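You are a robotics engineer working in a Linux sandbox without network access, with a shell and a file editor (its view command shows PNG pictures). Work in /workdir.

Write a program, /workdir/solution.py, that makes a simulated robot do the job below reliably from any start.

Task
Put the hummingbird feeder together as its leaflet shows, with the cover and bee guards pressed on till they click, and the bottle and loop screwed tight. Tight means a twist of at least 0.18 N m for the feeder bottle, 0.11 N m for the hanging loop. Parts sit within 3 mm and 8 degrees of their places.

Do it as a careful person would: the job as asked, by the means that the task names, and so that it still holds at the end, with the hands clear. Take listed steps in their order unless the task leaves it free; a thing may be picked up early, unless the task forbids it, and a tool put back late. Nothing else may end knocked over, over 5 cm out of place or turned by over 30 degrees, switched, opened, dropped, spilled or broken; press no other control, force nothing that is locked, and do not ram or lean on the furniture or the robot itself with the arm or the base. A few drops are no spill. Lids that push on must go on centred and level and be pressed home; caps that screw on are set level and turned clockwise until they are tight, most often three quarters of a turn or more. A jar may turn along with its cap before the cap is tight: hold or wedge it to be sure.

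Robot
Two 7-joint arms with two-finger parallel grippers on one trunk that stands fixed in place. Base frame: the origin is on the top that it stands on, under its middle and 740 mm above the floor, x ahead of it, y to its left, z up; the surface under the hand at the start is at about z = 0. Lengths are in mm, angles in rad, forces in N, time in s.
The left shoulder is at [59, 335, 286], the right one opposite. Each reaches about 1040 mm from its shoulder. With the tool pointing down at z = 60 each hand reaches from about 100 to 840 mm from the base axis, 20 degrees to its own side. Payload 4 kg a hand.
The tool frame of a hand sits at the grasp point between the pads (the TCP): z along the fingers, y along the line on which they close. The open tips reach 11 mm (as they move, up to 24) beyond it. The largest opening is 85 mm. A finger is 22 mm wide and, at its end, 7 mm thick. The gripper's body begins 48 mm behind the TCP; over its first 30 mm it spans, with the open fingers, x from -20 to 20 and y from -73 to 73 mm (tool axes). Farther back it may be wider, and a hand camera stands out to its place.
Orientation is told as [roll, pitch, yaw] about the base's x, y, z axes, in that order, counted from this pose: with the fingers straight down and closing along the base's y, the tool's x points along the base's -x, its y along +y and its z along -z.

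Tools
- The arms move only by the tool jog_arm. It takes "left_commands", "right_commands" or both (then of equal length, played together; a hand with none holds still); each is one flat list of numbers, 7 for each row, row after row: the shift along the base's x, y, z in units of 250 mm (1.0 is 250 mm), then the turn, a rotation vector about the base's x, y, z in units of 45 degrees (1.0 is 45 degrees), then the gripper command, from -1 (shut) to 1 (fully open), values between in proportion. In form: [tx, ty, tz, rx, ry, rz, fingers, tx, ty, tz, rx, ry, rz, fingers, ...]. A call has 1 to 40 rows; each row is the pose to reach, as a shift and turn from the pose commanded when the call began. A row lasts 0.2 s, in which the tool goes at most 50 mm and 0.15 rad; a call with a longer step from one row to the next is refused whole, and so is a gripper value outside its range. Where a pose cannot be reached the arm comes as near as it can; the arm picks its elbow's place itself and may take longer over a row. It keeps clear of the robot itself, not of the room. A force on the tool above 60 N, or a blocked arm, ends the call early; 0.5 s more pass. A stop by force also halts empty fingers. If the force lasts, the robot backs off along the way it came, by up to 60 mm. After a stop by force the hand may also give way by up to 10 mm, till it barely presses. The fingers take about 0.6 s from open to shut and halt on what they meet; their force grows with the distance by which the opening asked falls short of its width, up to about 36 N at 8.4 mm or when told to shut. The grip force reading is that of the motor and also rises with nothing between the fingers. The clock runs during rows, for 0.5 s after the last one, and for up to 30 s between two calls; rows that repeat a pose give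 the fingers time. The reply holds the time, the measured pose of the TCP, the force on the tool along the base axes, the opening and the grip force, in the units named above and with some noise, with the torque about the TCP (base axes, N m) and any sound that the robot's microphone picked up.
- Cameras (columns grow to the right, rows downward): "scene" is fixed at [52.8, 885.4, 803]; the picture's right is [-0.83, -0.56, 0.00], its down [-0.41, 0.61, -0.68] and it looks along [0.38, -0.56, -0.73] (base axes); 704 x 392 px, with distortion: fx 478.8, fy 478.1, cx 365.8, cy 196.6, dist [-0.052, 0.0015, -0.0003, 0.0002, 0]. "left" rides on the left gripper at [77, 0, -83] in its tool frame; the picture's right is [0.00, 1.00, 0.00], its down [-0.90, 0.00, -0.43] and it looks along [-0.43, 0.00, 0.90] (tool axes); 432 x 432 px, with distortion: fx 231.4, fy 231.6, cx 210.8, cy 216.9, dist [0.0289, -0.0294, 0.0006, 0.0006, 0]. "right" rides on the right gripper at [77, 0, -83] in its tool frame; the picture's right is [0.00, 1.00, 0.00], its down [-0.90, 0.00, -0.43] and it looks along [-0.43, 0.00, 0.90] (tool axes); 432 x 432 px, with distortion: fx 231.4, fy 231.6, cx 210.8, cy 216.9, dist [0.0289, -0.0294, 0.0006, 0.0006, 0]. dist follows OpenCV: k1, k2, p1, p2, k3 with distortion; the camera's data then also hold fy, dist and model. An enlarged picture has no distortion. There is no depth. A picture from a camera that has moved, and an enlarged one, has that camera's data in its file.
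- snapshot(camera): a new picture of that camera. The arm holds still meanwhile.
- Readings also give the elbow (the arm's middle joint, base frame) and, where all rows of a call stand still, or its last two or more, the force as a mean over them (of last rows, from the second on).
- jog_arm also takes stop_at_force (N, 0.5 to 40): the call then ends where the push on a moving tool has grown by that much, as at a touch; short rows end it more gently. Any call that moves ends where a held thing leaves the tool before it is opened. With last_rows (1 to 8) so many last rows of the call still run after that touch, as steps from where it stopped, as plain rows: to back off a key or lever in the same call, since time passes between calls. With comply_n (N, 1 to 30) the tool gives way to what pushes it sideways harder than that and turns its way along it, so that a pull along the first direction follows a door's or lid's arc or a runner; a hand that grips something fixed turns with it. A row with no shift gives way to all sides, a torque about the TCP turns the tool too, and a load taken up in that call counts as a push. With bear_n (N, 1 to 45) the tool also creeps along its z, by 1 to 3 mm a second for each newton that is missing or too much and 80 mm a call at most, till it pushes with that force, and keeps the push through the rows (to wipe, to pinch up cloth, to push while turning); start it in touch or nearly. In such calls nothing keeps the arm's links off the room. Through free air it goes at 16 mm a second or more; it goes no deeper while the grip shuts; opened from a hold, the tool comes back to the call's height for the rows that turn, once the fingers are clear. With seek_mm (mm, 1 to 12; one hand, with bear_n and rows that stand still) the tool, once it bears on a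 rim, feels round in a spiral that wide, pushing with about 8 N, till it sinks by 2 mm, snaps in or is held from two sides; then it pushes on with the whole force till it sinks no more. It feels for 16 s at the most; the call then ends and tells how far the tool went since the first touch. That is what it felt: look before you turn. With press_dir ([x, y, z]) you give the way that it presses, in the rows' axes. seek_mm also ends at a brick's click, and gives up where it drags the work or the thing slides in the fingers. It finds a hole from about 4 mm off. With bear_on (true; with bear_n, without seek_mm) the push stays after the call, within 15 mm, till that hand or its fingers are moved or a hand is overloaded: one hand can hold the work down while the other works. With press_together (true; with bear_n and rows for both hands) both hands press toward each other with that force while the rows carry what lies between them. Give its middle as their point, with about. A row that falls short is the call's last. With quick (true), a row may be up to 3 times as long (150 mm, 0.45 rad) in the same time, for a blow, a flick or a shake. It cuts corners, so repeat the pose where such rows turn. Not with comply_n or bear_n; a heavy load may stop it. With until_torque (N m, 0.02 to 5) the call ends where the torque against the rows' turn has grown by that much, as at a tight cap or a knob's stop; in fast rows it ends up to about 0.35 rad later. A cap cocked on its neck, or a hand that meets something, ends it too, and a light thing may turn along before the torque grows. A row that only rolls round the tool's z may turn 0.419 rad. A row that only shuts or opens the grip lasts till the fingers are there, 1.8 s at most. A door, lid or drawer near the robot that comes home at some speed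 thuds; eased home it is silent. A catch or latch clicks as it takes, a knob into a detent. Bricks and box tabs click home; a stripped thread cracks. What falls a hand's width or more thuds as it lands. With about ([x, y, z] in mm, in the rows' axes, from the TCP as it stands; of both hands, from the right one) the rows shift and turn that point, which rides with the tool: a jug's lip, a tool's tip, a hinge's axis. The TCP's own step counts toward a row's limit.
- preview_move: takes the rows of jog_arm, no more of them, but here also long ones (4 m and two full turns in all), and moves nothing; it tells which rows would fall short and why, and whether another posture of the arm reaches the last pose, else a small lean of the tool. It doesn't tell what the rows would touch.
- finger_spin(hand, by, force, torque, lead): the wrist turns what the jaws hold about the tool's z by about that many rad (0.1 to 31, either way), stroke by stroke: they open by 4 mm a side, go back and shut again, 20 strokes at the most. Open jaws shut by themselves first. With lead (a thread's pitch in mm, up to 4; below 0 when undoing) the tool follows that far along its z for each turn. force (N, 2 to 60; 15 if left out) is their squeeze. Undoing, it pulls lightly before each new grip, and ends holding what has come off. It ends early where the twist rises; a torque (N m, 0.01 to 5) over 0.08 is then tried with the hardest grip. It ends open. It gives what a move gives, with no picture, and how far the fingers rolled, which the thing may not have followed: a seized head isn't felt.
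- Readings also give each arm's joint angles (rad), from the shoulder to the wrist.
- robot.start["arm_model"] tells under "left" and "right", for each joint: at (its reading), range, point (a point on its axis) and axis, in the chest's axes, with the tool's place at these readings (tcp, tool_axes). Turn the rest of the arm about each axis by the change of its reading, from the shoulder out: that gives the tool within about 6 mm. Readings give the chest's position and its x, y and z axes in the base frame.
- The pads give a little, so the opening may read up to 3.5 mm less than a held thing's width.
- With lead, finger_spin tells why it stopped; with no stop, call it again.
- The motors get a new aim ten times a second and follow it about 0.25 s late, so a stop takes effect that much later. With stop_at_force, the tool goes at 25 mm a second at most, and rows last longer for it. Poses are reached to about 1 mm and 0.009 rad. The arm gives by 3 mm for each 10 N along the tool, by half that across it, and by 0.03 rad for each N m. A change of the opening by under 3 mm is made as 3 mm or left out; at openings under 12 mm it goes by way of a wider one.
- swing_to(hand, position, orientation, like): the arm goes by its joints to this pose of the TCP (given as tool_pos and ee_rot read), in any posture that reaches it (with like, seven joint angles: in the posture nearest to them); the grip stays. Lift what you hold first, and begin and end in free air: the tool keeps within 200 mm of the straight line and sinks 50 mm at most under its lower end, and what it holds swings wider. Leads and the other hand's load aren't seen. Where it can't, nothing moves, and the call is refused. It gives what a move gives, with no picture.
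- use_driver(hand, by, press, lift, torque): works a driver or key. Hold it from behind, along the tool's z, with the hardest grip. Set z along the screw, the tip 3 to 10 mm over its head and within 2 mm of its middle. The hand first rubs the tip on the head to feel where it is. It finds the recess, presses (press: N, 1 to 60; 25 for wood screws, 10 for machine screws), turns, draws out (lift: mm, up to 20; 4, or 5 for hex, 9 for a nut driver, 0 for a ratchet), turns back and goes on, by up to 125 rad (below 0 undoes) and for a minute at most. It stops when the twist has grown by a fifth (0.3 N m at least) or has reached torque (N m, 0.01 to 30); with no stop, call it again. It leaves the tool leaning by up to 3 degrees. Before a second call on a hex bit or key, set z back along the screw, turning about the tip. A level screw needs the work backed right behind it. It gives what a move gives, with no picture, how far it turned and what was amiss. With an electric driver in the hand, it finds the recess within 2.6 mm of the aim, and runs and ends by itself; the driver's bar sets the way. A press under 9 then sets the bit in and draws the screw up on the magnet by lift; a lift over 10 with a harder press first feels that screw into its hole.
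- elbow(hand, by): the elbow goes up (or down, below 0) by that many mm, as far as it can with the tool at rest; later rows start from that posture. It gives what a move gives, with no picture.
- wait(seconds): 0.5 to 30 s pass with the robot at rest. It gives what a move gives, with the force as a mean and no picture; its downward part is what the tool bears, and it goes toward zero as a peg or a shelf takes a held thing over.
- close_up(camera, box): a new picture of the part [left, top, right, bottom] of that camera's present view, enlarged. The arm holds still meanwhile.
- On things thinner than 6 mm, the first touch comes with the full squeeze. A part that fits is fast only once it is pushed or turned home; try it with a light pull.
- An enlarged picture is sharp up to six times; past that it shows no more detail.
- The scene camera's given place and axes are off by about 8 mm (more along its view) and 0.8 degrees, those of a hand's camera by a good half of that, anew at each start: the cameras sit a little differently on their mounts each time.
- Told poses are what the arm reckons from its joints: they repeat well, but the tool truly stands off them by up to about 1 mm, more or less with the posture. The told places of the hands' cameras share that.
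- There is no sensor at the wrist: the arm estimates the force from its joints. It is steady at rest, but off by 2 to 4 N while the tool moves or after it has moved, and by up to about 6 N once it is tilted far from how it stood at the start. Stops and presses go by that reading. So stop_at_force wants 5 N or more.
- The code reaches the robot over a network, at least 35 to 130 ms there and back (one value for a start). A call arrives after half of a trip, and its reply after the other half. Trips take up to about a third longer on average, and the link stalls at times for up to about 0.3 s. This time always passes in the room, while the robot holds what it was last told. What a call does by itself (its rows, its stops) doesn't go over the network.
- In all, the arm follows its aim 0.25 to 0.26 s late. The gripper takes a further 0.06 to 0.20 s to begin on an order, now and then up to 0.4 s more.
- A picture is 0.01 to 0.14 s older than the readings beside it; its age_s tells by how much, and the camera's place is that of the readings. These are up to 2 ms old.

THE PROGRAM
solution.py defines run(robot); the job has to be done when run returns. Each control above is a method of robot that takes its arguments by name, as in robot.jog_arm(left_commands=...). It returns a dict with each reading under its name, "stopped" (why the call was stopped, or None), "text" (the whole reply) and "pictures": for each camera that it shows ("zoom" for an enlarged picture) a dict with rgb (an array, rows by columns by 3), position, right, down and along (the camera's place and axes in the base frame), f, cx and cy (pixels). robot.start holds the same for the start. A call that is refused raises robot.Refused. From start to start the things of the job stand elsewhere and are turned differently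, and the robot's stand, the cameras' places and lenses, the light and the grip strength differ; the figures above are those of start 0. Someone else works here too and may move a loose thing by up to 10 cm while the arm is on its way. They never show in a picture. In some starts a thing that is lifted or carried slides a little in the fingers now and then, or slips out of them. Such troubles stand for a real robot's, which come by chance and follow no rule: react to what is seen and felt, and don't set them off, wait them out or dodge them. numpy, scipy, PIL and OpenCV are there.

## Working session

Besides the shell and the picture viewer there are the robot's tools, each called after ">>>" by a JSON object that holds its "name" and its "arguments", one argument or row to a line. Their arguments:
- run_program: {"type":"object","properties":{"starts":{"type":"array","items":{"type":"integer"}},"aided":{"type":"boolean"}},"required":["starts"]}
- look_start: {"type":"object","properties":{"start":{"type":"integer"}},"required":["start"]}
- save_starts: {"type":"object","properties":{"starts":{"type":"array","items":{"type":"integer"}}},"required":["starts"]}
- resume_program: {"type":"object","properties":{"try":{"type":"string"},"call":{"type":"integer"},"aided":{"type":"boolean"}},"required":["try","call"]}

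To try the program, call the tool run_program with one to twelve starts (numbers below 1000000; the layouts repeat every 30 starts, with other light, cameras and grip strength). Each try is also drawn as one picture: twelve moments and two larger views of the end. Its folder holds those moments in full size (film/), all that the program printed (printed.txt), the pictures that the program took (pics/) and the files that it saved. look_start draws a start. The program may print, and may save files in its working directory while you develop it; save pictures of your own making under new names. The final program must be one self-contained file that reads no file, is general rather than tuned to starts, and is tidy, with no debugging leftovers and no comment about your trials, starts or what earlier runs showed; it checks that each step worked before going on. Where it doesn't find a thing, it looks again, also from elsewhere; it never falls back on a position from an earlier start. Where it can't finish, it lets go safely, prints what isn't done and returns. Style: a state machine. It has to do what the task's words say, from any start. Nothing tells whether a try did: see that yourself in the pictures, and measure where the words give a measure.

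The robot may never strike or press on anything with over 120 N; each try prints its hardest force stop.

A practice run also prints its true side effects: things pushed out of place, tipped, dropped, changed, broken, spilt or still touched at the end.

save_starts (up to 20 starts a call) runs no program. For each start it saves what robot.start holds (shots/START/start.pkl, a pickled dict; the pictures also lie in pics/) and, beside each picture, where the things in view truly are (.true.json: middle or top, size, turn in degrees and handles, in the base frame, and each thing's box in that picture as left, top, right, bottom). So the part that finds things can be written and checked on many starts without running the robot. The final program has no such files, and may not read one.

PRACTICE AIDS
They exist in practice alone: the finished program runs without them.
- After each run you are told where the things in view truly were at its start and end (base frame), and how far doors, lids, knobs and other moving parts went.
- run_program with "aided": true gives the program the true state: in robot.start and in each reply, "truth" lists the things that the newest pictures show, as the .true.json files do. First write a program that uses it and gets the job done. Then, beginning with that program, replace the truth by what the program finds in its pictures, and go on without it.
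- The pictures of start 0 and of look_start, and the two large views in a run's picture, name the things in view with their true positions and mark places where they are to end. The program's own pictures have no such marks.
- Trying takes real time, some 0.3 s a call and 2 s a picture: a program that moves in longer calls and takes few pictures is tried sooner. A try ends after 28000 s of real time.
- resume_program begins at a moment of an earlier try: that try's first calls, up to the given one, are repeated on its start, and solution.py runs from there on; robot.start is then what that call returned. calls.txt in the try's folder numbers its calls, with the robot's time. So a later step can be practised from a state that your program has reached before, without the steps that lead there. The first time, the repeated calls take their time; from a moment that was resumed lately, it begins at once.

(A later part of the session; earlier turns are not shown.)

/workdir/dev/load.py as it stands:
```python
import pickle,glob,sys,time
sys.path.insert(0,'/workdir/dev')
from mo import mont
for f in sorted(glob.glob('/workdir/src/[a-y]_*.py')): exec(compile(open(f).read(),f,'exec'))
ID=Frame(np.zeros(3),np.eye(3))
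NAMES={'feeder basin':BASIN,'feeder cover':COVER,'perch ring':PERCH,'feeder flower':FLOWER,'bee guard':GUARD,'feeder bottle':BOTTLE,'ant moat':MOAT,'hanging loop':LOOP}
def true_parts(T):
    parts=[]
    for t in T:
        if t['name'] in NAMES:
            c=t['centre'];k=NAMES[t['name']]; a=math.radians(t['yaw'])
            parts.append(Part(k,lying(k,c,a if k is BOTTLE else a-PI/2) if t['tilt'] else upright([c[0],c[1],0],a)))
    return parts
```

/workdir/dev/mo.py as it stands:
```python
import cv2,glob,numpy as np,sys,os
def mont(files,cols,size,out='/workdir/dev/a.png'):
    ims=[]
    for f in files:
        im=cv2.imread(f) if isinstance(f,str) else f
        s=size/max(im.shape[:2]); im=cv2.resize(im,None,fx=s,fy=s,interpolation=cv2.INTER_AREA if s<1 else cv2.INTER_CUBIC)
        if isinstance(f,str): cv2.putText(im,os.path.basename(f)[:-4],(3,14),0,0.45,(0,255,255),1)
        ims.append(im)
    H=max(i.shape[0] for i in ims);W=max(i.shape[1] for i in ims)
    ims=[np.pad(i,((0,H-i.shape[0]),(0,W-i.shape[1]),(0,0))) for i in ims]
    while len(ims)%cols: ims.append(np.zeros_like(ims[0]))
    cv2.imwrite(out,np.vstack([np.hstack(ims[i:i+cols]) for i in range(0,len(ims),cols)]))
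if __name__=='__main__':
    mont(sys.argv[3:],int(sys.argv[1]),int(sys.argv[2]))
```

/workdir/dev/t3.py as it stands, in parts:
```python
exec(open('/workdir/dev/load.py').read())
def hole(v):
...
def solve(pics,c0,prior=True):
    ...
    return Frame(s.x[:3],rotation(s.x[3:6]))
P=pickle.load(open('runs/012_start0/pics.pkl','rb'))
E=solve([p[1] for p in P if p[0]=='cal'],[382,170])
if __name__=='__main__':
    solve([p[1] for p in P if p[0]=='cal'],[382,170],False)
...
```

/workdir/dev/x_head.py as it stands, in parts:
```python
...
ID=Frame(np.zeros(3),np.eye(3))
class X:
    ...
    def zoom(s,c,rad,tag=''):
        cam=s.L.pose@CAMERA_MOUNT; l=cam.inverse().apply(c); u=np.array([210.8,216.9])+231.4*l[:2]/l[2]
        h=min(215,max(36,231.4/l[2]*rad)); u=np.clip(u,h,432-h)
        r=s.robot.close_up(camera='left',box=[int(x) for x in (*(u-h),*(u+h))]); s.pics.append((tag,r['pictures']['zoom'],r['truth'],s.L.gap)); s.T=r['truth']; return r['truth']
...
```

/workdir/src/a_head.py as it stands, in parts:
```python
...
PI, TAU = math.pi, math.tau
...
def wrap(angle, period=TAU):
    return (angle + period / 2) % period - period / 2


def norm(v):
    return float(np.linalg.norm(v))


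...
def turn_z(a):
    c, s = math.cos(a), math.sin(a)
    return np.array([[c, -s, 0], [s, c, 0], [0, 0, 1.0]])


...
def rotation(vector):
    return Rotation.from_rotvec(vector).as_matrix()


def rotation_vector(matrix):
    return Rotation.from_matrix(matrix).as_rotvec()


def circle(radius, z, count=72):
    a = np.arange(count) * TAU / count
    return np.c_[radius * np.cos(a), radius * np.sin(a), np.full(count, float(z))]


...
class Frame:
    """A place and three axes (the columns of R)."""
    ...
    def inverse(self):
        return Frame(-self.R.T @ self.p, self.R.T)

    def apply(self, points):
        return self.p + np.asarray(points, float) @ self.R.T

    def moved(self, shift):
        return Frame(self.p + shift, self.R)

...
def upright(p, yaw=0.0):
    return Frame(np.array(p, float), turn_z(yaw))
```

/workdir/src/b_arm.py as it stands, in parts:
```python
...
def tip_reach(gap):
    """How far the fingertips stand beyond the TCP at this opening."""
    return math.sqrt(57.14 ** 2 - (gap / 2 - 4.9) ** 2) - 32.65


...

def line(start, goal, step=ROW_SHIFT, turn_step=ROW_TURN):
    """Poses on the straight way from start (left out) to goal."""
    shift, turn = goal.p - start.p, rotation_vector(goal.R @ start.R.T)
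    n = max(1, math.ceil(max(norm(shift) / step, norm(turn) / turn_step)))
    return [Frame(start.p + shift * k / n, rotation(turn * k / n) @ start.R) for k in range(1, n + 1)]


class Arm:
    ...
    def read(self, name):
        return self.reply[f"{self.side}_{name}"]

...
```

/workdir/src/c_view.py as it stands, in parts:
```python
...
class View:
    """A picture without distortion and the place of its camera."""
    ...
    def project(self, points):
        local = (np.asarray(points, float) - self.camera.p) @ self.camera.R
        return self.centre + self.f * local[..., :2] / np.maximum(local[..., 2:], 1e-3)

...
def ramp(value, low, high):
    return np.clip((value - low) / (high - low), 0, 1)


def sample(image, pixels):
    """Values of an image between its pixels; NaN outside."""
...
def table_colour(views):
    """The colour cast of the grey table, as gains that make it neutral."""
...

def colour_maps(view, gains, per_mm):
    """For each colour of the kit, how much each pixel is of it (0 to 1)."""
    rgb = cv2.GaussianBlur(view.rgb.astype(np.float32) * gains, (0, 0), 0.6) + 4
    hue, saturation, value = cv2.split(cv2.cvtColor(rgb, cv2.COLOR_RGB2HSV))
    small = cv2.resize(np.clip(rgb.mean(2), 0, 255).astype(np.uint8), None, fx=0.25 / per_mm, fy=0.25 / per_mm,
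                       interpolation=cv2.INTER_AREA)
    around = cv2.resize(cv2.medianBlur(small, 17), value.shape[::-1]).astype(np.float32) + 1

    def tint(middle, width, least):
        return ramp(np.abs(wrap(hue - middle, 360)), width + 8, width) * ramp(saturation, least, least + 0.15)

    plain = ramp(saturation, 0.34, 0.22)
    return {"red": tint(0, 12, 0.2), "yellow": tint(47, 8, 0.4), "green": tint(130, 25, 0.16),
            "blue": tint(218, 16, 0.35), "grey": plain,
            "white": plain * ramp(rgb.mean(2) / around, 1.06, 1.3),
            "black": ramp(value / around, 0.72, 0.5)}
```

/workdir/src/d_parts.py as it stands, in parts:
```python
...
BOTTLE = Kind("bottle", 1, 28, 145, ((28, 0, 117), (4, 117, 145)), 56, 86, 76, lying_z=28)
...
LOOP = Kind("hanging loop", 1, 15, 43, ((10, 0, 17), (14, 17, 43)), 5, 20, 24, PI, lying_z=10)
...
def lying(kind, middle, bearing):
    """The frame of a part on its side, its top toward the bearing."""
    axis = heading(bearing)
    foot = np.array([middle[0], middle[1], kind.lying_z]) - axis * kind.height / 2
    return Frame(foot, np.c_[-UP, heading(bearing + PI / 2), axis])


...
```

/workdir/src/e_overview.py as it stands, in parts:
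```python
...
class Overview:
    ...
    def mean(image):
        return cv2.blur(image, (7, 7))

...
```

View /workdir/dev/a.png

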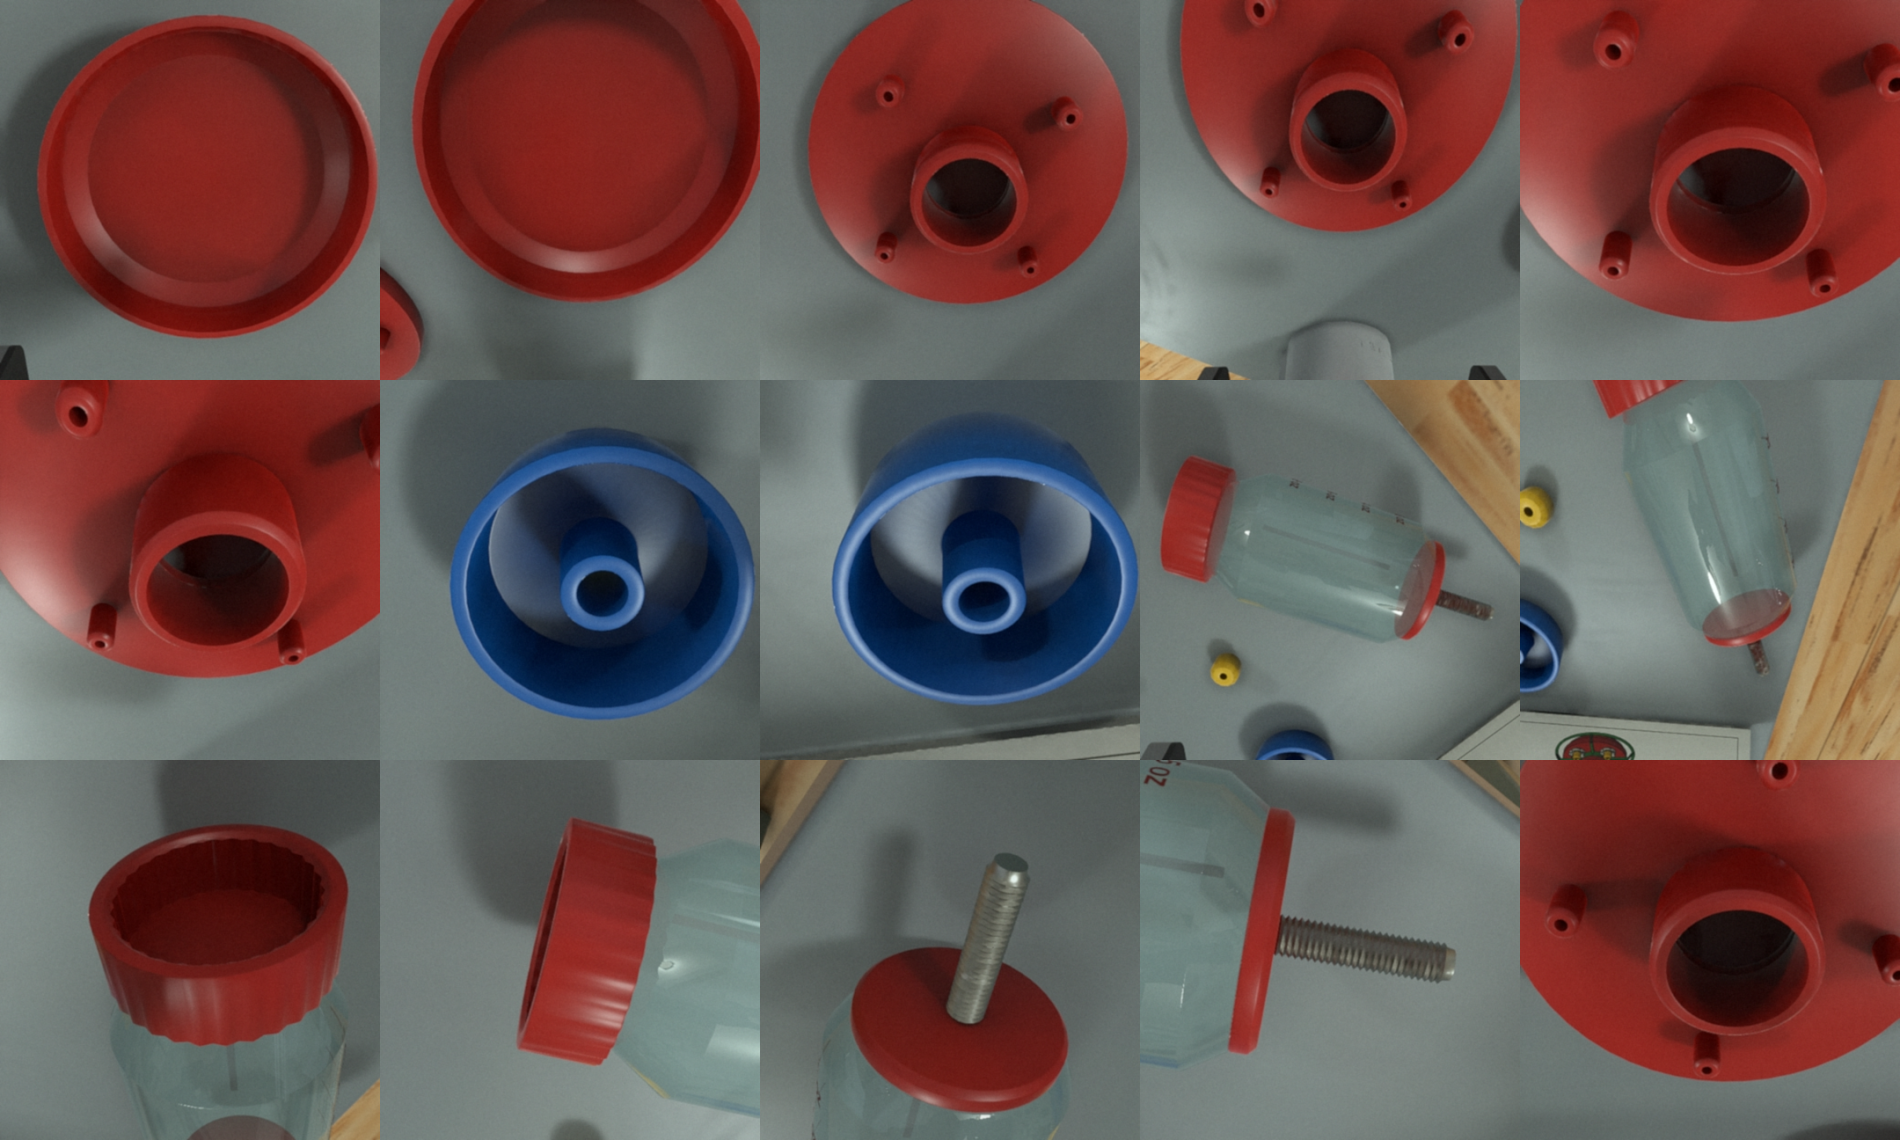

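```bash
cd /workdir; cat > src/f_fit.py <<'EOF'
# --------------------------------------------------------------------------- fitting outlines to a picture

CUES = ("red", "yellow", "green", "blue", "white", "dark")


@dataclass
class Outline:
    """Points on the edges that a shape should show, their outward directions and the cue inside each."""
    points: np.ndarray
    normals: np.ndarray
    cues: np.ndarray

    def __len__(self):
        return len(self.cues)


@dataclass
class Fit:
    frame: Frame
    support: float      # the share of the outline that the picture bears out
    length: float       # how much of the outline that is, in mm
    doubt: np.ndarray   # standard errors of the shift and the turn


class Photo:
    """A view made ready for fitting."""

    def __init__(self, view, gains):
        self.view = view
        self.rgb = cv2.GaussianBlur(view.rgb.astype(np.float32) * gains, (0, 0), 0.8) + 4
        maps = tint_maps(self.rgb)
        maps["white"], maps["dark"] = np.log(self.rgb.min(2)) / 0.3, -np.log(self.rgb.max(2)) / 0.6
        self.cues = np.array([maps[name] for name in CUES], np.float32)
        self.hand = self.mask([view.tool.apply(points) for points in hand_pieces(view.gap)])

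    def hull(self, points):
        pixels = np.clip(self.view.project(points), -4000, 4000)
        return pixels, cv2.convexHull(pixels.astype(np.float32), returnPoints=False, clockwise=False)[:, 0]

    def mask(self, clouds):
        mask = np.zeros(self.rgb.shape[:2], np.uint8)
        for pixels, order in map(self.hull, clouds):
            cv2.fillConvexPoly(mask, np.round(pixels[order]).astype(np.int32), 1)
        return mask > 0

    def outline(self, shape, frame, hidden, spacing=3.5):
        """The visible edges of a shape, a list of convex pieces (cue, points) that is painted from far to near."""
        eye = frame.inverse().apply(self.view.camera.p)[2]
        shape = sorted(shape, key=lambda piece: -abs(piece[1][:, 2].mean() - eye))
        painted, found = np.full(hidden.shape, -1, np.int16), []
        for number, (cue, points) in enumerate(shape):
            pixels, order = self.hull(frame.apply(points))
            cv2.fillConvexPoly(painted, np.round(pixels[order] * 8).astype(np.int32), number, shift=3)
            if cue in CUES:
                order = np.r_[order, order[0]]
                sides = np.diff(pixels[order], axis=0)
                run = np.r_[0, np.cumsum(np.linalg.norm(sides, axis=1) + 1e-6)]
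                at = np.interp(np.arange(spacing / 2, run[-1], spacing), run, np.arange(len(run)))
                k = np.minimum(at.astype(int), len(sides) - 1)
                share = (at - k)[:, None]
                found.append(np.c_[points[order[k]] * (1 - share) + points[order[k + 1]] * share,
                                   sides[k, ::-1] * [1, -1] / np.diff(run)[k, None], np.full(len(k), number)])
        found = np.vstack(found)
        points, normals, numbers = found[:, :3], found[:, 3:5], found[:, 5].astype(int)
        pixels = self.view.project(frame.apply(points))
        keep = np.all((pixels > 5) & (pixels < np.subtract(hidden.shape[::-1], 6)), 1)
        points, normals, numbers, pixels = points[keep], normals[keep], numbers[keep], pixels[keep]
        inside, outside = (tuple(np.round(pixels + d * normals).astype(int).T[::-1]) for d in (-1.5, 3))
        cues = np.array([CUES.index(cue) if cue in CUES else -1 for cue, _ in shape] + [-2])
        keep = ((painted[inside] <= numbers) & (painted[outside] < numbers) & (cues[painted[outside]] != cues[numbers])
                & ~hidden[inside] & ~hidden[outside])
        return Outline(points[keep], normals[keep], cues[numbers[keep]])

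    def cue_at(self, cues, pixels):
        cols, rows = (np.clip(np.round(pixels[..., k]).astype(int), 0, self.cues.shape[2 - k] - 1) for k in (0, 1))
        return self.cues[cues[:, None], rows, cols]

    def edges(self, outline, pixels, reach):
        """How far out from each pixel its edge lies, and whether there is one."""
        steps = np.arange(-reach - 4, reach + 5)
        spots = pixels[:, None] + outline.normals[:, None] * steps[:, None]
        profile = self.cue_at(outline.cues, spots)
        drop = profile[:, 2:-6] + profile[:, 1:-7] - profile[:, 6:-2] - profile[:, 7:-1]
        best = (np.minimum(drop / 2, 1.5) * (1 - 0.3 * (steps[4:-4] / reach) ** 2)).argmax(1)
        colours = np.nan_to_num(np.sqrt(sample(self.rgb, spots)))
        slope = np.linalg.norm(colours[:, 2:] - colours[:, :-2], axis=2)
        row = np.arange(len(best))
        peak = best + 1 + slope[row[:, None], best[:, None] + np.arange(1, 6)].argmax(1)
        a, b, c = (slope[row, peak + k] for k in (-1, 0, 1))
        fine = np.clip((a - c) / (2 * np.minimum(a - 2 * b + c, -1e-6)), -0.5, 0.5)
        return steps[peak + 1] + fine, drop[row, best] > 0.7

    def search(self, shape, frames, reach, hidden):
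        """The frame, and its level shift within reach, whose outline matches best."""
        best = (-math.inf, frames[0])
        for frame in frames:
            outline = self.outline(shape, frame, hidden, 5)
            if len(outline) < 8:
                continue
            points = frame.apply(outline.points)
            middle = points.mean(0)
            scale = self.view.scale(middle)
            step = max(2.0, 0.8 * scale, reach * scale / 14)
            grid = np.arange(-round(reach * scale / step), round(reach * scale / step) + 1) * step / scale
            shifts = np.array([(x, y, 0) for x in grid for y in grid if math.hypot(x, y) <= reach * 1.05])
            pixels = self.view.project(points[:, None] + shifts)
            band = outline.normals[:, None] * max(2.5, 0.8 * step)
            drop = self.cue_at(outline.cues, pixels - band) - self.cue_at(outline.cues, pixels + band)
            scores = np.clip(drop, -0.5, 1).mean(0)
            best = max(best, (scores.max(), frame.moved(shifts[scores.argmax()])), key=lambda hit: hit[0])
        return best[1]

    def fit(self, shape, frame, slack, hidden, reach=2.5, axes=np.eye(3), pivot=0.0):
        """Moves the frame till the outline lies on the edges.

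        Slack holds the likely errors of the frame along and about the axes, at the height pivot of the shape.
        """
        slack, start, change = np.array(slack, float), frame, np.zeros(6)
        centre = start.apply([0, 0, pivot])
        scale = self.view.scale(centre)

        def placed(x):
            turn = rotation(axes @ (x[3:] * slack[3:]))
            return Frame(centre + axes @ (x[:3] * slack[:3]) + turn @ (start.p - centre), turn @ start.R)

        for span in (reach, reach * 0.7, reach * 0.45, 0.7, 0.5):
            outline, span = self.outline(shape, frame, hidden), max(2, round(span * scale))
            if len(outline) < 8:
                return Fit(start, 0.0, 0.0, slack)
            pixels = self.view.project(frame.apply(outline.points))
            offset, there = self.edges(outline, pixels, span)
            moves = [self.view.project(placed(change + 0.01 * unit).apply(outline.points)) for unit in np.eye(6)]
            slopes = ((np.array(moves) - pixels) * outline.normals).sum(2).T / 0.01
            step, noise = np.zeros(6), max(0.7, 0.15 * scale)
            for width in np.geomspace(span, max(noise, span / 5), 5):
                weights = there / (1 + ((offset - slopes @ step) / width) ** 2) ** 2 / (4 * noise ** 2)
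                stiffness = slopes.T @ (weights[:, None] * slopes) + np.eye(6)
                step = np.linalg.solve(stiffness, slopes.T @ (weights * offset) - change)
            change += step
            frame = placed(change)
        agree = there & (np.abs(offset - slopes @ step) < max(1.3, 0.45 * scale))
        return Fit(frame, agree.mean(), agree.sum() * 3.5 / scale, slack * np.sqrt(np.diag(np.linalg.inv(stiffness))))
EOF
python3 - <<'EOF'
import re
p='/workdir/src/c_view.py'; s=open(p).read()
i=s.index('def colour_maps')
s=s[:i]+'''def tint_maps(rgb):
    """For each colour of the kit, how much each pixel is of it (0 to 1)."""
    hue, saturation, _ = cv2.split(cv2.cvtColor(rgb, cv2.COLOR_RGB2HSV))

    def tint(middle, width, least):
        return ramp(np.abs(wrap(hue - middle, 360)), width + 8, width) * ramp(saturation, least, least + 0.15)

    return {"red": tint(0, 12, 0.2), "yellow": tint(47, 8, 0.4), "green": tint(130, 25, 0.16),
            "blue": tint(218, 16, 0.35), "grey": ramp(saturation, 0.34, 0.22)}


def colour_maps(view, gains, per_mm):
    """The tints, and what is white or black against its surroundings."""
    rgb = cv2.GaussianBlur(view.rgb.astype(np.float32) * gains, (0, 0), 0.6) + 4
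    small = cv2.resize(np.clip(rgb.mean(2), 0, 255).astype(np.uint8), None, fx=0.25 / per_mm, fy=0.25 / per_mm,
                       interpolation=cv2.INTER_AREA)
    around = cv2.resize(cv2.medianBlur(small, 17), rgb.shape[1::-1]).astype(np.float32) + 1
    maps = tint_maps(rgb)
    return {**maps, "white": maps["grey"] * ramp(rgb.mean(2) / around, 1.06, 1.3),
            "black": ramp(rgb.max(2) / around, 0.72, 0.5)}


'''
open(p,'w').write(s)
p='/workdir/src/b_arm.py'; s=open(p).read()
s=s.replace('''def line(start''','''def hand_pieces(gap):
    """Convex pieces in the tool frame that cover what the hand's camera sees of the hand."""
    tip, half = tip_reach(gap), gap / 2

    def block(*levels):
        return np.array([(x, y, z) for wide, inner, outer, z in levels for x in (-wide, wide) for y in (inner, outer)])

    finger = [block((12, half - 0.5, half + 8.5, tip + 1), (12, half - 0.5, half + 11, tip - 38)),
              block((15, half - 1, half + 20, tip - 34), (21, 0.3 * half - 3, 0.4 * half + 58, -62))]
    return [piece * [1, side, 1] for piece in finger for side in (-1, 1)] + [block((22, -45, 45, -47), (40, -45, 45, -75))]


def line(start''')
open(p,'w').write(s)
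EOF
cat > dev/geo.py <<'EOF'
exec(open('/workdir/dev/load.py').read())
def lathe(*profile,at=(0,0,0),count=48): return np.vstack([circle(r,z,count) for r,z in profile])+at
def spun(points,count,first=0.0): return [points@turn_z(first+k*TAU/count).T for k in range(count)]
def hoop(radius,thick,count):
    sec=circle(thick,0,10)[:,[0,2,1]]+[radius,0,0]
    return spun(np.vstack([sec,sec@turn_z(TAU/count).T]),count)
def bar(x0,x1,half,z0,z1): return np.array([(x,y,z) for x in (x0,x1) for y in (-half,half) for z in (z0,z1)],float)
G={
'guard':(dict(r=7.3,z=11,r2=5.5,h=2.0,H=14),lambda g:[('yellow',lathe((g['r'],0),(g['r'],g['z']),(g['r2'],g['H']))),('dark',lathe((g['h'],g['H'])))]),
'flower':(dict(c=7.,r=8.,h=4.45,z=6.5,H=10),lambda g:[('white',p) for p in spun(lathe((g['r'],g['H']),at=(g['c'],0,0)),5)]+[('dark',lathe((g['h'],g['z'])))]),
'basin':(dict(r=55,r0=45,z=10,H=24),lambda g:[('red',lathe((g['r0'],0),(g['r'],g['z']),(g['r'],g['H'])))]),
'cover':(dict(r=59,z=13,r0=59,n=20,ni=16,H=33,c=39,p=27,ph=1.5),lambda g:[('red',lathe((g['r0'],0),(g['r'],g['z']),count=72)),('red',lathe((g['n'],g['z']),(g['n'],g['H']-1))),('dark',lathe((g['ni'],g['H'])))]+[('dark',p) for p in spun(lathe((g['ph'],g['p']),at=(g['c'],0,0),count=16),4)]),
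'perch':(dict(R=72,t=2.3,z=2.3,h=24.5,z0=14.5,z1=24,w=2,s0=15,s1=19),lambda g:[('green',p+[0,0,g['z']]) for p in hoop(g['R'],g['t'],32)]+[('green',p) for p in spun(bar(22,67,g['w'],g['s0'],g['s1']),4,PI/4)]+[('green',lathe((g['h'],g['z0']),(g['h'],g['z1'])))]),
'moat':(dict(r=26,r0=22,H=22,z=21,h=4.35,t=22),lambda g:[('blue',lathe((g['r0'],0),(g['r'],g['z']),(g['r']-1,g['H']))),('dark',lathe((g['h'],g['t'])))]),
'bottle':(dict(r=25,c=20,k=22,k0=112,k1=117),lambda g:[('red',lathe((g['r'],0),(g['r'],g['c']))),(None,lathe((21,g['c']+1),(28,32),(28,102),(21,g['k0']-1))),('red',lathe((g['k'],g['k0']),(g['k'],g['k1']))),(None,lathe((3.5,g['k1']),(3.5,145)))]),
'loop':(dict(r=10,n=17,R=12,t=2.8,c=28),lambda g:[('dark',lathe((g['r'],0),(g['r'],g['n'])))]+[('dark',p[:,[2,0,1]]+[0,0,g['c']]) for p in hoop(g['R'],g['t'],16)]),
}
def draw(ph,shape,fr,hid=None):
    im=ph.view.rgb[...,::-1].copy(); o=ph.outline(shape,fr,ph.hand if hid is None else hid)
    if len(o):
        px=ph.view.project(fr.apply(o.points)); off,th=ph.edges(o,px,3)
        for p,a,b in zip(px,off,th): cv2.circle(im,tuple(np.round(p*8).astype(int)),6,(0,255,0) if b and abs(a)<1.5 else (255,0,255),-1,shift=3)
    im[ph.hand]=im[ph.hand]//2+np.uint8([60,0,0])
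    return im
def learn(name,photos,frame,slack,free,spin=False):
    g,make=G[name]; g=dict(g)
    frs=[Frame(frame.p,frame.R@turn_z(a)) for a in (np.arange(12)*TAU/60 if spin else [0])]
    frame=photos[0].search(make(g),frs,3,photos[0].hand); slack=np.array(slack,float)
    for span in (2,1.5,1,1,.6,.6,.5):
        data=[]
        for ph in photos:
            sh=make(g); o=ph.outline(sh,frame,ph.hand); px=ph.view.project(frame.apply(o.points)); sc=ph.view.scale(frame.p)
            off,th=ph.edges(o,px,max(2,round(span*sc)))
            allp=np.vstack([p for c,p in sh]); idx=np.argmin(((o.points[:,None]-allp)**2).sum(2),1)
            data.append((ph,o,px+off[:,None]*o.normals,th,idx,allp,sc))
        def un(x):
            h=dict(g); 
            for k,v in zip(free,x[6:]): h[k]+=v
            return Frame(frame.p+x[:3]*slack[:3],rotation(x[3:6]*slack[3:])@frame.R),h
        def res(x):
            fr,h=un(x); a=np.vstack([p for c,p in make(h)]); r=[x*0.1]
            for ph,o,e,th,idx,allp,sc in data: r.append((((ph.view.project(fr.apply(o.points+a[idx]-allp[idx]))-e)*o.normals).sum(1)/sc)[th])
            return np.concatenate(r)
        s=optimize.least_squares(res,np.zeros(6+len(free)),loss='cauchy',f_scale=span/4,diff_step=None); frame,g=un(s.x)
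    print(name,frame.p.round(2),'yaw',round(math.degrees(math.atan2(frame.R[1,1],frame.R[0,1]))-90,1),'axis',frame.R[:,2].round(3),{k:round(float(v),2) for k,v in g.items()},'med',np.median(np.abs(s.fun)).round(3))
    G[name]=(g,make)
    return [draw(ph,make(g),frame) for ph in photos]
E=Frame(*pickle.load(open('/workdir/dev/E0.pkl','rb')))
if __name__=='__main__':
    P=pickle.load(open('runs/012_start0/pics.pkl','rb'))
    gains=table_colour([View(p[1],E) for p in P[:15]])
    def ph(*tags): return [Photo(View(p[1],E,p[3]),gains) for p in P if p[0] in tags]
    flat=(1,1,0,0,0,0.1); d=math.radians; ims=[]
    ims+=learn('guard',ph('guard','cal'),upright([382,171,0]),(1,1,0,0,0,0),['r','z','r2','h','H'])[15:19:3]
    ims+=learn('flower',ph('flower'),upright([408,285,0]),flat,['c','r','h','z','H'],True)[::3]
    ims+=learn('basin',ph('basin'),upright([289,342,0]),flat,['r','r0','z','H'])[::2]
    ims+=learn('cover',ph('cover','neck'),upright([196,485,0],d(-93)),flat,['r','z','r0','ni','H','c','p','ph'])[::3]
    ims+=learn('perch',ph('perch','hub'),upright([263,168,0],d(-84)),flat,['R','t','z','h','z0','z1','w','s0','s1'])[::3]
    ims+=learn('moat',ph('moat'),upright([479,519,0]),flat,['r','r0','H','z','h','t'])[::3]
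    ims+=learn('bottle',ph('bottle','collar','cap'),lying(BOTTLE,[407,631],d(27)),(1,1,1,.1,.1,.1),['r','c','k','k0','k1'])[::2]
    ims+=learn('loop',ph('loop'),lying(LOOP,[461,219],d(10-90)),(1,1,1,.1,.1,.1),['r','n','R','t','c'])[::3]
    mont(ims,5,380)
EOF
time python3 dev/geo.py
```

```text
guard [381.56 171.01   0.  ] yaw 0.0 axis [0. 0. 1.] {'r': 7.12, 'z': 12.55, 'r2': 4.92, 'h': 1.98, 'H': 14.97} med 0.166
flower [407.58 286.77   0.  ] yaw 64.2 axis [0. 0. 1.] {'c': 6.87, 'r': 8.26, 'h': 4.45, 'z': 6.5, 'H': 10.72} med 0.122
basin [288.35 342.72   0.  ] yaw -2.2 axis [0. 0. 1.] {'r': 54.86, 'r0': 45.0, 'z': 25.23, 'H': 25.34} med 0.058
cover [195.95 485.63   0.  ] yaw -92.8 axis [0. 0. 1.] {'r': 59.15, 'z': 11.25, 'r0': 58.96, 'n': 20.0, 'ni': 16.03, 'H': 33.66, 'c': 41.18, 'p': 24.61, 'ph': 1.37} med 0.11
perch [262.56 168.97   0.  ] yaw -84.1 axis [0. 0. 1.] {'R': 72.03, 't': 2.36, 'z': 3.32, 'h': 24.26, 'z0': 13.98, 'z1': 24.93, 'w': 1.84, 's0': 16.8, 's1': 21.04} med 0.144
moat [478.53 519.32   0.  ] yaw -5.0 axis [0. 0. 1.] {'r': 26.93, 'r0': 22.8, 'H': 23.47, 'z': 22.57, 'h': 4.53, 't': 22.87} med 0.167
bottle [342.   598.44  28.15] yaw 26.9 axis [0.891 0.453 0.006] {'r': 24.42, 'c': 16.82, 'k': 21.72, 'k0': 110.81, 'k1': 108.5} med 0.096
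loop [457.26 240.63  11.12] yaw -80.1 axis [ 0.171 -0.985  0.002] {'r': 9.87, 'n': 16.03, 'R': 11.0, 't': 2.85, 'c': 27.76} med 0.113
real	0m9.377s
user	0m13.336s
sys	0m0.466s
```

View /workdir/dev/a.png

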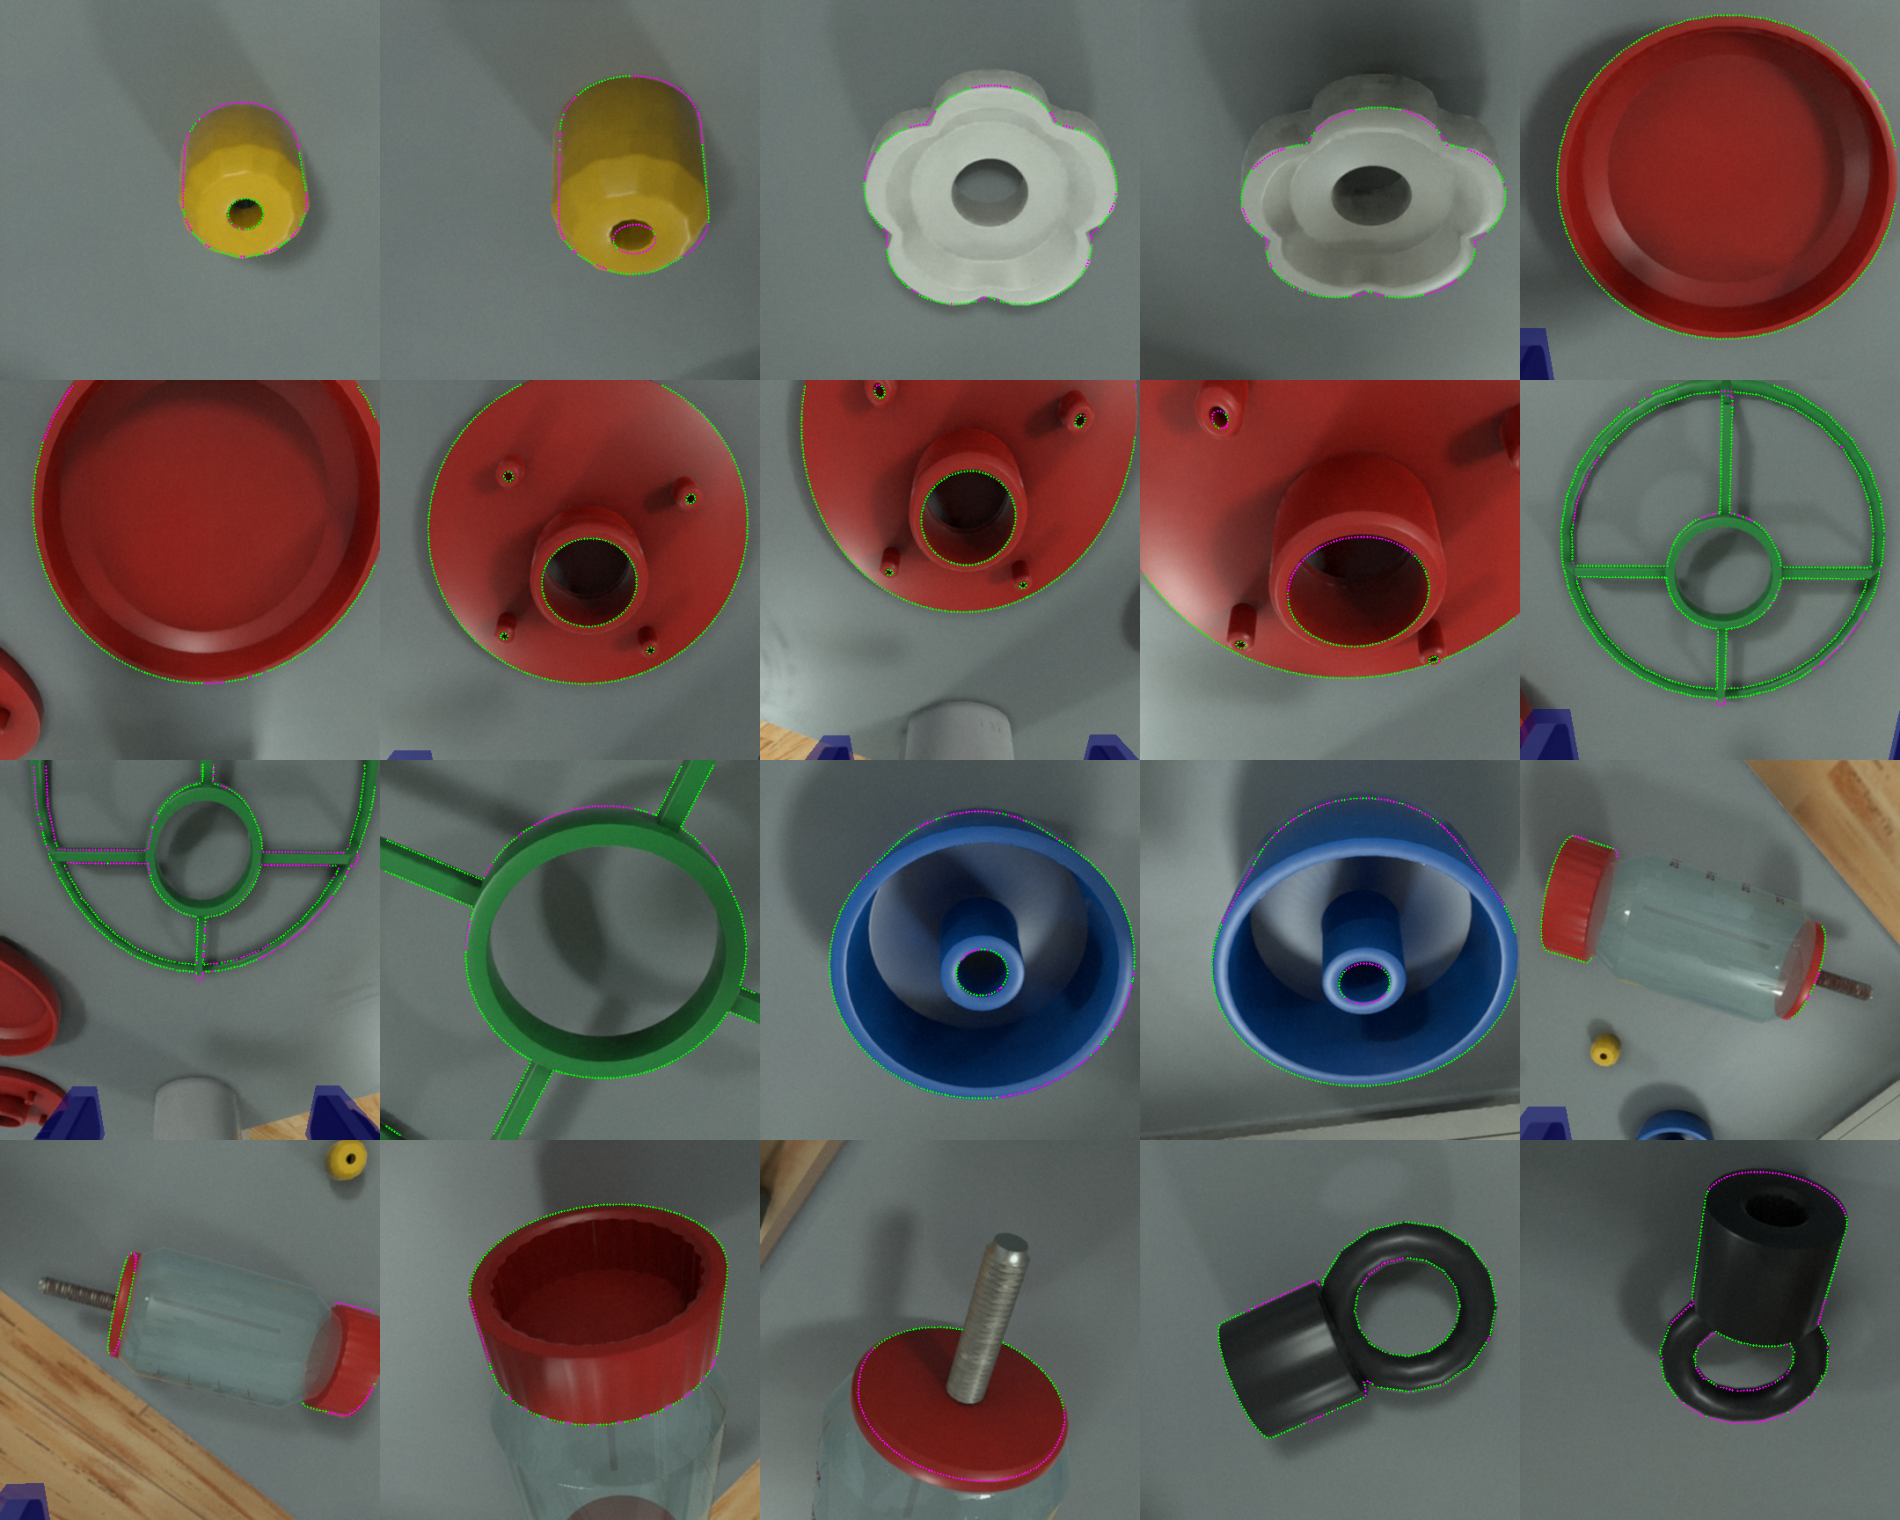

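```bash
cd /workdir; python3 - <<'EOF'
p='/workdir/src/f_fit.py'; s=open(p).read()
s=s.replace('CUES = ("red", "yellow", "green", "blue", "white", "dark")','CUES = ("red", "yellow", "green", "blue", "white", "black", "hole")')
s=s.replace('''        maps = tint_maps(self.rgb)
        maps["white"], maps["dark"] = np.log(self.rgb.min(2)) / 0.3, -np.log(self.rgb.max(2)) / 0.6
''','''        maps = tint_maps(self.rgb, 0.16)
        maps["white"] = np.log(self.rgb.min(2)) / 0.25
        maps["black"] = maps["hole"] = -np.log(self.rgb.max(2)) / 0.45
''')
s=s.replace('''        shape = sorted(shape, key=lambda piece: -abs(piece[1][:, 2].mean() - eye))
''','''        depths = []
        for cue, points in shape:
            depths.append(depths[-1] if cue == "hole" else abs(points[:, 2].mean() - eye))
        shape = [shape[k] for k in np.argsort(np.negative(depths), kind="stable")]
''')
s+='''

def mount_error(photos, shape, frame):
    """How the camera truly sits on the hand, from photos of one upright thing; and the miss that is left."""
    x = np.r_[np.zeros(6), frame.p[:2]]
    for reach in (12, 3, 0):
        error, sights = Frame(x[:3], rotation(x[3:6])), []
        for photo in photos:
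            photo.view.camera, guess = photo.view.told @ error, upright([*x[6:], 0])
            if reach:
                guess = photo.search(shape, [guess], reach, photo.hand)
            fit = photo.fit(shape, guess, (3, 3, 0, 0, 0, 0), photo.hand, 1.5)
            if fit.support > 0.4:
                local = photo.view.camera.inverse().apply(fit.frame.apply([0, 0, 10]))
                sights.append((photo.view.told, local[:2] / local[2]))

        def misses(x):
            error = Frame(x[:3], rotation(x[3:6]))
            seen = [(told @ error).inverse().apply([*x[6:], 10]) for told, _ in sights]
            return np.r_[np.ravel([p[:2] - p[2] * ray for p, (_, ray) in zip(seen, sights)]), x[:3] / 25, x[3:6] * 20]

        result = optimize.least_squares(misses, x, loss="soft_l1", f_scale=0.4, x_scale=[1, 1, 1, .005, .005, .005, 1, 1])
        x = result.x
    if len(sights) < 0.8 * len(photos):
        return None, math.inf
    return Frame(x[:3], rotation(x[3:6])), float(np.sqrt(np.mean(result.fun[:-6] ** 2)))
'''
open(p,'w').write(s)
p='/workdir/src/c_view.py'; s=open(p).read()
s=s.replace('def tint_maps(rgb):','def tint_maps(rgb, palest=1.0):')
s=s.replace('''        return ramp(np.abs(wrap(hue - middle, 360)), width + 8, width) * ramp(saturation, least, least + 0.15)''','''        least = min(least, palest)
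        return ramp(np.abs(wrap(hue - middle, 360)), width + 8, width) * ramp(saturation, least, least + 0.15)''')
open(p,'w').write(s)
p='/workdir/dev/geo.py'; s=open(p).read()
s=s.replace("('dark',lathe((g['r'],0),(g['r'],g['n'])))]+[('dark',p[:","('black',lathe((g['r'],0),(g['r'],g['n'])))]+[('black',p[:").replace("'dark'","'hole'")
s=s.replace("k0=112,k1=117","k0=108,k1=113").replace("r=25,c=20","r=24.5,c=17").replace("c=39,p=27","c=41,p=24").replace("r=59,z=13","r=59,z=10.5").replace("r=10,n=17,R=12","r=10,n=16,R=11").replace("r0=45,z=10","r0=45,z=20")
s=s.replace("    def ph(*tags)","""    for it in range(2):
        g,make=G['guard']; t=time.time()
        E,miss=mount_error([Photo(View(p[1],ID),gains) for p in P[:15]],make(g),upright([382,171,0])); print(E.p.round(2),rotation_vector(E.R).round(4),miss,time.time()-t)
        learn('guard',[Photo(View(p[1],E),gains) for p in P[:19]],upright([382,171,0]),(1,1,0,0,0,0),['r','z','r2','h'])
    pickle.dump((E.p,E.R),open('dev/E0.pkl','wb'))
    def ph(*tags)""")
open(p,'w').write(s)
EOF
python3 dev/geo.py
```

```text
[-6.33  0.21  0.66] [-0.0038  0.0025  0.0034] 0.13118661551408425 1.0029246807098389
guard [381.59 171.05   0.  ] yaw 0.0 axis [0. 0. 1.] {'r': 7.37, 'z': 11.02, 'r2': 5.39, 'h': 1.98, 'H': 14.0} med 0.111
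[-6.25  0.13  0.63] [-0.0042  0.002   0.0039] 0.1302363591812923 0.9043674468994141
guard [381.6  171.05   0.  ] yaw 0.0 axis [0. 0. 1.] {'r': 7.38, 'z': 10.97, 'r2': 5.35, 'h': 1.98, 'H': 14.0} med 0.109
guard [381.6  171.05   0.  ] yaw 0.0 axis [0. 0. 1.] {'r': 7.38, 'z': 10.97, 'r2': 5.42, 'h': 1.98, 'H': 13.93} med 0.108
flower [407.59 286.73   0.  ] yaw 64.1 axis [0. 0. 1.] {'c': 6.83, 'r': 8.29, 'h': 4.58, 'z': 6.9, 'H': 9.89} med 0.096
basin [288.29 342.68   0.  ] yaw -2.2 axis [0. 0. 1.] {'r': 54.91, 'r0': 45.0, 'z': 23.88, 'H': 24.32} med 0.067
cover [196.   485.59   0.  ] yaw -92.9 axis [0. 0. 1.] {'r': 58.97, 'z': 10.8, 'r0': 58.79, 'n': 20.0, 'ni': 15.99, 'H': 33.03, 'c': 41.06, 'p': 24.06, 'ph': 1.38} med 0.078
perch [262.55 168.96   0.  ] yaw -84.2 axis [0. 0. 1.] {'R': 71.9, 't': 2.36, 'z': 2.81, 'h': 24.23, 'z0': 13.44, 'z1': 24.14, 'w': 1.86, 's0': 15.81, 's1': 19.87} med 0.118
moat [478.46 519.41   0.  ] yaw -0.6 axis [0. 0. 1.] {'r': 26.89, 'r0': 23.78, 'H': 22.74, 'z': 21.83, 'h': 4.52, 't': 21.98} med 0.118
bottle [341.92 598.64  27.78] yaw 26.9 axis [0.892 0.452 0.008] {'r': 24.21, 'c': 16.8, 'k': 22.08, 'k0': 106.04, 'k1': 110.72} med 0.137
loop [457.4  240.64  10.11] yaw -80.3 axis [ 0.169 -0.986 -0.002] {'r': 9.86, 'n': 16.46, 'R': 11.0, 't': 2.86, 'c': 27.84} med 0.072
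```

```bash
cd /workdir; python3 -c "
exec(open('/workdir/dev/load.py').read())
P=pickle.load(open('runs/011_start0/pics.pkl','rb'))
print([(p[0],p[3]) for p in P[:5]])
Q=pickle.load(open('runs/010_start0/pics.pkl','rb'))
mont([p[1]['rgb'][...,::-1].copy() for p in Q[1:3]+P[1:4]]+sorted(glob.glob('runs/011_start0/pics/*zoom.png'))[3:4],3,520)"
```

```text
[('perch', 62.0), ('perch held', 48.8), ('perch over', 48.8), ('perch on', 53.6), ('flower', 48.8)]
```

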